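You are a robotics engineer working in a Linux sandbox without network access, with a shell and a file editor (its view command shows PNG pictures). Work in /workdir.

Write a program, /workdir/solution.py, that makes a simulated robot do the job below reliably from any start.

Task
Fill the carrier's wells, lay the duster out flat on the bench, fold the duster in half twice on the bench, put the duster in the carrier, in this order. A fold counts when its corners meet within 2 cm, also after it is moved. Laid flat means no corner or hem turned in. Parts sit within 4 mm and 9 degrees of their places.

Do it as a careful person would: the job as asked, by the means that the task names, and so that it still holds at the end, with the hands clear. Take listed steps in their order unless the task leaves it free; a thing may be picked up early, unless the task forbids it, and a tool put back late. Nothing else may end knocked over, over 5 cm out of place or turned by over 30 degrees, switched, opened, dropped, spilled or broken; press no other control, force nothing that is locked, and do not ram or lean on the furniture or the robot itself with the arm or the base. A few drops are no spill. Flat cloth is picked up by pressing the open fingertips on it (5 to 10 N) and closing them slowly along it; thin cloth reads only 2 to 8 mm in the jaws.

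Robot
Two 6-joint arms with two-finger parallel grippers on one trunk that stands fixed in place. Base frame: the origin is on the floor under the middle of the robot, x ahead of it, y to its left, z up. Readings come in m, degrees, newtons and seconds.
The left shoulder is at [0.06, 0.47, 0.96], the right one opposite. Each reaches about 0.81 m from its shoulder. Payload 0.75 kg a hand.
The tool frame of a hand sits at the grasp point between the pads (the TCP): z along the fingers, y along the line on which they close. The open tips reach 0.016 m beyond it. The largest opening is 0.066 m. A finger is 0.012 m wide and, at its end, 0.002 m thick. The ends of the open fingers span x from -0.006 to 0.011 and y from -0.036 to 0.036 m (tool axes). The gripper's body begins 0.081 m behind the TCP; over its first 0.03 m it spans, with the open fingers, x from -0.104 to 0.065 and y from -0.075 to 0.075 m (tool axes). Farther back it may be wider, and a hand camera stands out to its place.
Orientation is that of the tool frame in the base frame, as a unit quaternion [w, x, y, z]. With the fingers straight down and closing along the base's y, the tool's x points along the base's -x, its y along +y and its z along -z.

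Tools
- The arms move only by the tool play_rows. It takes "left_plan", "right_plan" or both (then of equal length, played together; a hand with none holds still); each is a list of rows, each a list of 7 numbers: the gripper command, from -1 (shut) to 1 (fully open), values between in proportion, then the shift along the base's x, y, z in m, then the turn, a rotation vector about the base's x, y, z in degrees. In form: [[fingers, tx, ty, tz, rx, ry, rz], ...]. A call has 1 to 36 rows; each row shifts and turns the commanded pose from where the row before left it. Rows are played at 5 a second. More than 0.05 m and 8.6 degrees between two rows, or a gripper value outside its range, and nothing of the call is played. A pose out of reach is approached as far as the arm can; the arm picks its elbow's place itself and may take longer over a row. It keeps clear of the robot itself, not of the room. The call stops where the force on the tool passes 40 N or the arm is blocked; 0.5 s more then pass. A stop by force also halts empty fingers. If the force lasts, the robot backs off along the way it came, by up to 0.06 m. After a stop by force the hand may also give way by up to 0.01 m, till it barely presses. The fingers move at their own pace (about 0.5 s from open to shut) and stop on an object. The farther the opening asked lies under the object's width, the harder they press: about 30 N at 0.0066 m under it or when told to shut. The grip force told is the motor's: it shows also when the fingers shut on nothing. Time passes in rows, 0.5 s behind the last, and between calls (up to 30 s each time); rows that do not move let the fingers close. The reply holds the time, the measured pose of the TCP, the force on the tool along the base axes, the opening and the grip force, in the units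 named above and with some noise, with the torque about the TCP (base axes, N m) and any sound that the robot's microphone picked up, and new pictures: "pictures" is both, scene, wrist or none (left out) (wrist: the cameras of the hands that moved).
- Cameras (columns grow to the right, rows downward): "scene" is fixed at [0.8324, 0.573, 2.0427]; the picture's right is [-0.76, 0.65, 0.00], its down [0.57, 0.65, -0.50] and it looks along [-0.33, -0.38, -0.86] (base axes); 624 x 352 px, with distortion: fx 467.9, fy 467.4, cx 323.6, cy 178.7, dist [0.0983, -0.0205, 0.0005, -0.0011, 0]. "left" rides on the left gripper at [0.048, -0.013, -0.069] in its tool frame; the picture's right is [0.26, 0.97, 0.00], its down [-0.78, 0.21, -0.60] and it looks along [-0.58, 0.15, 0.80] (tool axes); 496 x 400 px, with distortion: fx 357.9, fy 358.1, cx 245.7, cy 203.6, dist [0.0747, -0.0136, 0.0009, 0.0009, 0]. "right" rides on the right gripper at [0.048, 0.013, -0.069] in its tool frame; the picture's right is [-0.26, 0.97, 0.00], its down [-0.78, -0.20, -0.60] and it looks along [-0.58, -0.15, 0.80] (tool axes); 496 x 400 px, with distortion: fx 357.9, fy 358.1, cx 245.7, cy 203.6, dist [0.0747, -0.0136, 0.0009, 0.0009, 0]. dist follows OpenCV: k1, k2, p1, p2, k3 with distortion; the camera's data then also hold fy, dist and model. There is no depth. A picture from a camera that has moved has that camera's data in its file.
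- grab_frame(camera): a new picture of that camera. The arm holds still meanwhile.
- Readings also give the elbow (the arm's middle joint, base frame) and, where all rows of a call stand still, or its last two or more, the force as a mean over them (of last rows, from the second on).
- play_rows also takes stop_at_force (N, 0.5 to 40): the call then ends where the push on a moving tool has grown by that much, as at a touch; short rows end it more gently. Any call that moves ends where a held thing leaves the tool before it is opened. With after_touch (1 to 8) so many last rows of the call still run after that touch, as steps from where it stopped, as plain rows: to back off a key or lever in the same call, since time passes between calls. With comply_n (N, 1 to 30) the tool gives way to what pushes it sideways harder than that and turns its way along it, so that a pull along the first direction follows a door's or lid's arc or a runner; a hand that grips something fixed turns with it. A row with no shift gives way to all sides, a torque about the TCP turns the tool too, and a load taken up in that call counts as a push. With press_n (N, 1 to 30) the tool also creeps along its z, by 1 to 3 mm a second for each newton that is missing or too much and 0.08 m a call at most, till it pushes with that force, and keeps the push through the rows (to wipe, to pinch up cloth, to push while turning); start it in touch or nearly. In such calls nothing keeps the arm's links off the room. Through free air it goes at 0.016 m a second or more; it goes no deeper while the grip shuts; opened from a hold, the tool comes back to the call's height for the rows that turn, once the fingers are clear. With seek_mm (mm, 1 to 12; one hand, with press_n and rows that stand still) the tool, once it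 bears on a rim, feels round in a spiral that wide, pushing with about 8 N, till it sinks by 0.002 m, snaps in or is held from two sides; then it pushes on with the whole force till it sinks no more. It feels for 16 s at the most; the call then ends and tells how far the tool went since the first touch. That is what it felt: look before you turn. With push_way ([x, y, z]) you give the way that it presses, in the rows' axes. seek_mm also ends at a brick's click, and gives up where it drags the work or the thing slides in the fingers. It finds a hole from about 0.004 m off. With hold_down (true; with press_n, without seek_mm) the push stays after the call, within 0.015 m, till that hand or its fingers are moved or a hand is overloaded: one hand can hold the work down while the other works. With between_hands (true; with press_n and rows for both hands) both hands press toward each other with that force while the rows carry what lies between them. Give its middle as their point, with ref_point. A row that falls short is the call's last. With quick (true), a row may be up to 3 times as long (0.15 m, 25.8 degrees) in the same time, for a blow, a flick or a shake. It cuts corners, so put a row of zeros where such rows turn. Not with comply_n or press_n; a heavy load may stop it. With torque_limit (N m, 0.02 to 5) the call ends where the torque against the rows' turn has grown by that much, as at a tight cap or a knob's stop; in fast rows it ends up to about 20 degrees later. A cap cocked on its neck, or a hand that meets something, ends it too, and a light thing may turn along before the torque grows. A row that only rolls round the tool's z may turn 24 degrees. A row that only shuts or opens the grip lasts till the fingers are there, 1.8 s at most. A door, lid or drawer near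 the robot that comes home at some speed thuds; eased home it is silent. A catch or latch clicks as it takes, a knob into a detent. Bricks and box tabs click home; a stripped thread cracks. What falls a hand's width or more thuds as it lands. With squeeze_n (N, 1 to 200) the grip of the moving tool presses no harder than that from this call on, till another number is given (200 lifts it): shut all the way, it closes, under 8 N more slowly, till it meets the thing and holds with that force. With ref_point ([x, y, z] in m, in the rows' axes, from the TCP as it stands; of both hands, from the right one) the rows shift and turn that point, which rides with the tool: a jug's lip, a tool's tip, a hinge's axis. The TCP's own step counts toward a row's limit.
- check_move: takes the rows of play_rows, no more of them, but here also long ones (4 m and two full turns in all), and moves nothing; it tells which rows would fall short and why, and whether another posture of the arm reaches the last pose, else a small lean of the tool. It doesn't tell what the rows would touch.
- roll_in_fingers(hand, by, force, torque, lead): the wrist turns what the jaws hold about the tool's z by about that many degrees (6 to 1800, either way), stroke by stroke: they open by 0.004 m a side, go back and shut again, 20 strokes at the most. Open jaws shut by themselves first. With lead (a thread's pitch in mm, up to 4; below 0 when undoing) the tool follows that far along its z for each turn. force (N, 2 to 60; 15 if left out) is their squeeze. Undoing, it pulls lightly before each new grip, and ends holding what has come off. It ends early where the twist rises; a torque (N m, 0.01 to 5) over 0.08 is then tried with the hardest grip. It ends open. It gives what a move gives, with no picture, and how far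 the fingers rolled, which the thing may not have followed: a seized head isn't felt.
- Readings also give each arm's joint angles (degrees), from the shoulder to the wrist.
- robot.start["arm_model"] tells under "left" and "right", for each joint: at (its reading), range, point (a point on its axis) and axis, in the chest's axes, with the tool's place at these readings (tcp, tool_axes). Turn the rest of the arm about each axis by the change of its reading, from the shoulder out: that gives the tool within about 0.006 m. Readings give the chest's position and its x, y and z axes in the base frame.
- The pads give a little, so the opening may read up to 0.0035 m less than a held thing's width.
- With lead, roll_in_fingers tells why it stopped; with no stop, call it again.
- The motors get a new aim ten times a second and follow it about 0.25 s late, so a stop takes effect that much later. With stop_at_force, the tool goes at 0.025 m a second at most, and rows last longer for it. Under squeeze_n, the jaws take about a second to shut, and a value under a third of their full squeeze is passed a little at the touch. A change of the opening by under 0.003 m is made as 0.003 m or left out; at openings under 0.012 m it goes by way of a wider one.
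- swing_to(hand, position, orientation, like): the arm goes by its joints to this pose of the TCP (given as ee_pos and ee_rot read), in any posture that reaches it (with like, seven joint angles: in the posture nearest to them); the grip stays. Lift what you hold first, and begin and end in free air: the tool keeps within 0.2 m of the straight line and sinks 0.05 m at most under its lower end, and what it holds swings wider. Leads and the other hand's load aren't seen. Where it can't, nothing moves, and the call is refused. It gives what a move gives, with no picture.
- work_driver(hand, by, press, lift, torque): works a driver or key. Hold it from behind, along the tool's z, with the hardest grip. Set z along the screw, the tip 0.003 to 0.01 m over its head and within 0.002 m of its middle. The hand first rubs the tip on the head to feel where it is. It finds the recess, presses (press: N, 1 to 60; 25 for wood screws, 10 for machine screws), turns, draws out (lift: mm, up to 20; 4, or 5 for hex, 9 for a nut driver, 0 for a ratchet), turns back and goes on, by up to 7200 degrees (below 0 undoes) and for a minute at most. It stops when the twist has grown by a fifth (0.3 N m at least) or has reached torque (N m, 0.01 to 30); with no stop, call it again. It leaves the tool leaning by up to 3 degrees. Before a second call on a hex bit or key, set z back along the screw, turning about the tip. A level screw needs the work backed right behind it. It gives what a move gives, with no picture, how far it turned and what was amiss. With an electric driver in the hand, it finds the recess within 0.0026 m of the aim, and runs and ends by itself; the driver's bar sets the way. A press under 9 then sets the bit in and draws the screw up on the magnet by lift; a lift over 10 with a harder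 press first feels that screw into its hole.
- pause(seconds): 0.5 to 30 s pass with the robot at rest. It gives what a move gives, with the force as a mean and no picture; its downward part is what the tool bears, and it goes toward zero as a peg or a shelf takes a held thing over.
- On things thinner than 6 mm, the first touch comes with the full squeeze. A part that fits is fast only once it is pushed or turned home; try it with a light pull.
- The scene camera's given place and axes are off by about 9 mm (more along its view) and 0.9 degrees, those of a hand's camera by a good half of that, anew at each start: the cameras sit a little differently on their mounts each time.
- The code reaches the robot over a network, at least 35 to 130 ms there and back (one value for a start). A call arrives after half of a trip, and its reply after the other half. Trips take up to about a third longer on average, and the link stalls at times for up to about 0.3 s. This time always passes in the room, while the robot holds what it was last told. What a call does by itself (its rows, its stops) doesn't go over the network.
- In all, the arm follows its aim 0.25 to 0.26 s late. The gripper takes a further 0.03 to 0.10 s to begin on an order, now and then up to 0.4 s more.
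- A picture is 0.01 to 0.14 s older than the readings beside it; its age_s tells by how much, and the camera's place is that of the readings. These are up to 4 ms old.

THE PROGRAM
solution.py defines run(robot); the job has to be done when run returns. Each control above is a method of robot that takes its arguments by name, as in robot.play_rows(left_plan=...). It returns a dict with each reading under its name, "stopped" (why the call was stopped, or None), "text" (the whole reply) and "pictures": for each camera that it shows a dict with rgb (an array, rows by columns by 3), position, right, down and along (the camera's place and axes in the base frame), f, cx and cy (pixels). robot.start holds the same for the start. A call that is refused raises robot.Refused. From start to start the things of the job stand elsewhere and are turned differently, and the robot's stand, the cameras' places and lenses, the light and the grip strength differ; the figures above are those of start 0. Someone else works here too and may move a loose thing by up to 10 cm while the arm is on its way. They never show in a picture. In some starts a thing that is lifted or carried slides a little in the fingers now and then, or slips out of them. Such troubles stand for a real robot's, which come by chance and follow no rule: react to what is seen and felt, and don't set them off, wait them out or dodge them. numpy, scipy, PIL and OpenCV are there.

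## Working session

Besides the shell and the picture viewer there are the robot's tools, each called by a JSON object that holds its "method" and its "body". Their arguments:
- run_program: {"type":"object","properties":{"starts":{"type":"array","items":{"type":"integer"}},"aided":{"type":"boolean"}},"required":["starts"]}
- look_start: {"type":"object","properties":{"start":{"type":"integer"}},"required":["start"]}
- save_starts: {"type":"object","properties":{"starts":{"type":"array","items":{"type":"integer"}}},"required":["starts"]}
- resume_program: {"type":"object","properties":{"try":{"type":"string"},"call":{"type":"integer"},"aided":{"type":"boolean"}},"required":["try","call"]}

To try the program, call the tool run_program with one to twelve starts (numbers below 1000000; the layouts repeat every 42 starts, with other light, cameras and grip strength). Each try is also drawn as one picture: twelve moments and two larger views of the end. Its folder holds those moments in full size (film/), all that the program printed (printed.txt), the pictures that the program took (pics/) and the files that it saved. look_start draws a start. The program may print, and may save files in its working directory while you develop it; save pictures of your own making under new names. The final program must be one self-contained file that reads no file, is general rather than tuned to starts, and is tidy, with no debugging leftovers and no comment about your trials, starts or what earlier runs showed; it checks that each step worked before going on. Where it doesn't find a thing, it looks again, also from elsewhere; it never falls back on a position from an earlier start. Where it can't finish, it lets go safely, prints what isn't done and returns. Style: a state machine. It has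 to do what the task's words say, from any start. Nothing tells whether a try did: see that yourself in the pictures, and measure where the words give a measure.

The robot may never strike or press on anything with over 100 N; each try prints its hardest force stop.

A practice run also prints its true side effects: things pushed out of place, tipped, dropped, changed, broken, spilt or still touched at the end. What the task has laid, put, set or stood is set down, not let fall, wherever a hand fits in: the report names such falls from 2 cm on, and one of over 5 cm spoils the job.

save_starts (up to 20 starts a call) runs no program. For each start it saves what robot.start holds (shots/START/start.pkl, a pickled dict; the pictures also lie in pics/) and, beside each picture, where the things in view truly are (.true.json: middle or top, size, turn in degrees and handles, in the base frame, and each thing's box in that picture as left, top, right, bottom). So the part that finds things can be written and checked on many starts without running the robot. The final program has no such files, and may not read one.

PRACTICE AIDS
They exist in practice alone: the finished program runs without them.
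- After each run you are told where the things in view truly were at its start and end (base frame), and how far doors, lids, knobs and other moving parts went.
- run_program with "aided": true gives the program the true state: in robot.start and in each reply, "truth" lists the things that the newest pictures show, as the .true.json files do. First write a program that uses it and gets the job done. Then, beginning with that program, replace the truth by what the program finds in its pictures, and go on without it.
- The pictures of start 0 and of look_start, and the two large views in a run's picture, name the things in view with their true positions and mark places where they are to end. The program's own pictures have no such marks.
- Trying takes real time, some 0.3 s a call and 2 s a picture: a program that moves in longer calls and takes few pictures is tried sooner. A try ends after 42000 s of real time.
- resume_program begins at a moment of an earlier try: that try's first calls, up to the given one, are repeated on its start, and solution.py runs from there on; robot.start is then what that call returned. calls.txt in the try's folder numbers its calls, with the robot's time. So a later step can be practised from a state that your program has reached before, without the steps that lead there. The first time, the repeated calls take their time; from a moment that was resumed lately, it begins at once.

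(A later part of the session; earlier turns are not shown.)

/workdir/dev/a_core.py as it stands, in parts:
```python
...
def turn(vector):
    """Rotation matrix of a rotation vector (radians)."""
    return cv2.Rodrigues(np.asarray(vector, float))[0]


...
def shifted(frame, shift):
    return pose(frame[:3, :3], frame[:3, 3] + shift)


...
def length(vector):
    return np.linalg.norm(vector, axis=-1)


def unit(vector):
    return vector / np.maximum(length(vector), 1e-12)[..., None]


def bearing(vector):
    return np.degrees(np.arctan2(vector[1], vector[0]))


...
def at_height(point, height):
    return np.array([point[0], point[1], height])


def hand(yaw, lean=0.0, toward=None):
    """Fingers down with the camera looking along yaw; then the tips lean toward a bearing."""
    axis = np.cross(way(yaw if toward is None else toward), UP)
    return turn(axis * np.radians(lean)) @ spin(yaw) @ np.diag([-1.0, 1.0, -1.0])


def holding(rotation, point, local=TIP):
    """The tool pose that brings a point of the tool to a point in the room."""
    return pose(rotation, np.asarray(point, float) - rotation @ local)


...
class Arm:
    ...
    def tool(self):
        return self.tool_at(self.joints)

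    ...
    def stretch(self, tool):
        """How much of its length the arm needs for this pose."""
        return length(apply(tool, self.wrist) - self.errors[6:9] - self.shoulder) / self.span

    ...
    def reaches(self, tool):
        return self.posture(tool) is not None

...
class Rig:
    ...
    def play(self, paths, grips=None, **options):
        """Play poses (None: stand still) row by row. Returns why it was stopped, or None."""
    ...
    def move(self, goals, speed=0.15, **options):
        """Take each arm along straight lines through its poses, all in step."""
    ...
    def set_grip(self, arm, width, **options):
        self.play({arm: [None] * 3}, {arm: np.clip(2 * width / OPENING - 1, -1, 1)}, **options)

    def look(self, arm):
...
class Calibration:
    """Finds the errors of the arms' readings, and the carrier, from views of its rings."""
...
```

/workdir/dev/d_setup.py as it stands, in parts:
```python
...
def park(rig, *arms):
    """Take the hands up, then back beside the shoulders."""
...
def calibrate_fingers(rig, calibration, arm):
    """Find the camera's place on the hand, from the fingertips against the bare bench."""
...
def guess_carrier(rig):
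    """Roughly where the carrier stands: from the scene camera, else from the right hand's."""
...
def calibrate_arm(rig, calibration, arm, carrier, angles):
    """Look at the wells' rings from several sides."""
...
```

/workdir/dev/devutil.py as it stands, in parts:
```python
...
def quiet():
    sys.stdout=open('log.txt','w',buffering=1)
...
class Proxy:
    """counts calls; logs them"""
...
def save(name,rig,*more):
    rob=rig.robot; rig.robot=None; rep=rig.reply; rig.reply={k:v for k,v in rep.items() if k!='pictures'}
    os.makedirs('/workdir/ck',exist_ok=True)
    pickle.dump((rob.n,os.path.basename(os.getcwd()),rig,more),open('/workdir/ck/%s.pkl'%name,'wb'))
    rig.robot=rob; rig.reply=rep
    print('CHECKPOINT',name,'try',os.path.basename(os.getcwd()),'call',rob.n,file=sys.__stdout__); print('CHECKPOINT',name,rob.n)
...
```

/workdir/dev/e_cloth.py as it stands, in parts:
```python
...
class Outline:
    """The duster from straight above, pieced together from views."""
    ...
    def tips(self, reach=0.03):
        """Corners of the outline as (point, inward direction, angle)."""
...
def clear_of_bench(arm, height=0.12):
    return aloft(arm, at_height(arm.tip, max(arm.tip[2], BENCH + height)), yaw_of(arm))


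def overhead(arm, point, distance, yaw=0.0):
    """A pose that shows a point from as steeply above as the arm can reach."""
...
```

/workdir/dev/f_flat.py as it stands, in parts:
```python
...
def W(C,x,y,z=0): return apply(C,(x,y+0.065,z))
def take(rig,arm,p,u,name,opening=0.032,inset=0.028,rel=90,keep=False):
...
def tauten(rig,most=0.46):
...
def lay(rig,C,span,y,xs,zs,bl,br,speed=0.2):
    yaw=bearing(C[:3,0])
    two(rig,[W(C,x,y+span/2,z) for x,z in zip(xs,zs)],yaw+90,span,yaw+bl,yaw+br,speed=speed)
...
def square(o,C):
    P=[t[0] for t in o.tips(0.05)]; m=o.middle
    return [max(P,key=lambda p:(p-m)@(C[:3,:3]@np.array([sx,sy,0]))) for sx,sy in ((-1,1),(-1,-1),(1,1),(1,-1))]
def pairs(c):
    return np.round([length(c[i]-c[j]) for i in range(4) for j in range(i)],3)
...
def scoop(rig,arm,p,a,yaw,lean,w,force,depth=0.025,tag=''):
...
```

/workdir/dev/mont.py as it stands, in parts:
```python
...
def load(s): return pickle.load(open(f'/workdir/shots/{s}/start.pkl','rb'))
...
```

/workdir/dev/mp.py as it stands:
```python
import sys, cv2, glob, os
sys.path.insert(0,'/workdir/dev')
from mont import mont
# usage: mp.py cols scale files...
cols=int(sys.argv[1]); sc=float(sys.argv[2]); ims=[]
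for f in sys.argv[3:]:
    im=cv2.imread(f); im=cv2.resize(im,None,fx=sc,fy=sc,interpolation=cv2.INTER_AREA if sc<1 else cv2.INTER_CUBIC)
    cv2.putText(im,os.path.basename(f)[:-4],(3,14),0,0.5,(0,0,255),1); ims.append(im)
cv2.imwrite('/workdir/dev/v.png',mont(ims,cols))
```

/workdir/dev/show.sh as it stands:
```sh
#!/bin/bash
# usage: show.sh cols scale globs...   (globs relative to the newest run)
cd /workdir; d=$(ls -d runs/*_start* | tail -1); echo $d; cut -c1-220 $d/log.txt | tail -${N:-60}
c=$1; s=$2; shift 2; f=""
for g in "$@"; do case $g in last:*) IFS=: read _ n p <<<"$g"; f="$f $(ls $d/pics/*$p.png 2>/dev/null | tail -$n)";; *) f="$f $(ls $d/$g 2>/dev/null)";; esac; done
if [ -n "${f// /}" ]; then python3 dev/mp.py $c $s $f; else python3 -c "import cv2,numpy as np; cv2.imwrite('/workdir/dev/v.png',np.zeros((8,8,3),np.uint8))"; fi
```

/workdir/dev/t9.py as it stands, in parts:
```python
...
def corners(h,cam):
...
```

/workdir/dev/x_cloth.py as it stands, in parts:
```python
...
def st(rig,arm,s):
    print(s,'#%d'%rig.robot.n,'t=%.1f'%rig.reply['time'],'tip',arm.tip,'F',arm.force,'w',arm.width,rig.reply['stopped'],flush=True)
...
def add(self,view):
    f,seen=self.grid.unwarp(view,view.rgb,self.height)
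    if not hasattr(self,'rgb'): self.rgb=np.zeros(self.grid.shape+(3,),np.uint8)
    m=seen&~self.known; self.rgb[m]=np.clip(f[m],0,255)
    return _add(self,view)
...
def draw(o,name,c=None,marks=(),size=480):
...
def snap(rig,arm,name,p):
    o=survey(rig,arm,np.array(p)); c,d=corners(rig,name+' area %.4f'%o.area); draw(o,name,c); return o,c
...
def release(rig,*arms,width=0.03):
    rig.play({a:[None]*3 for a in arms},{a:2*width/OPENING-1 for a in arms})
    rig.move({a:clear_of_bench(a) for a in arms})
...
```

View /workdir/dev/v.png

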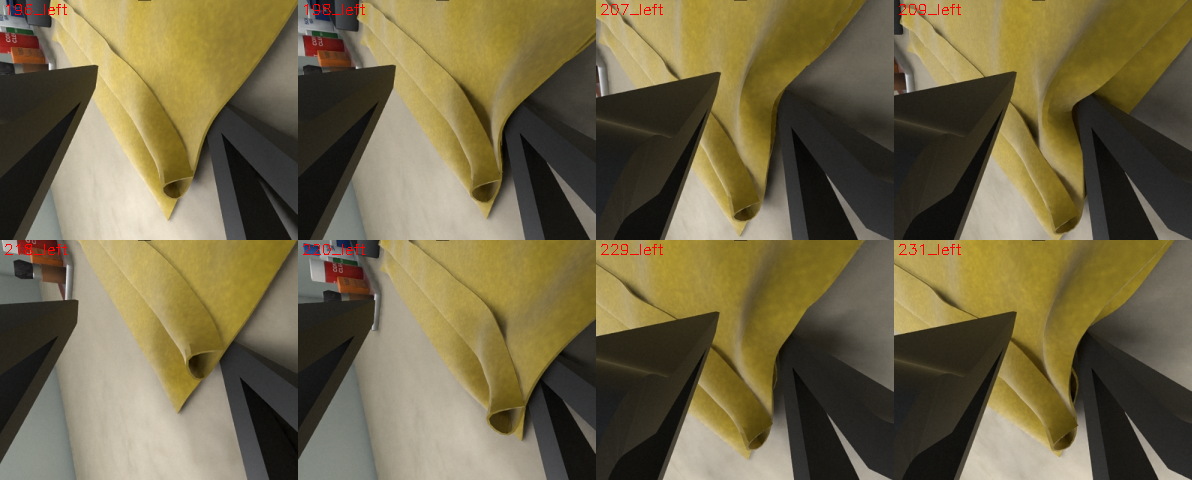

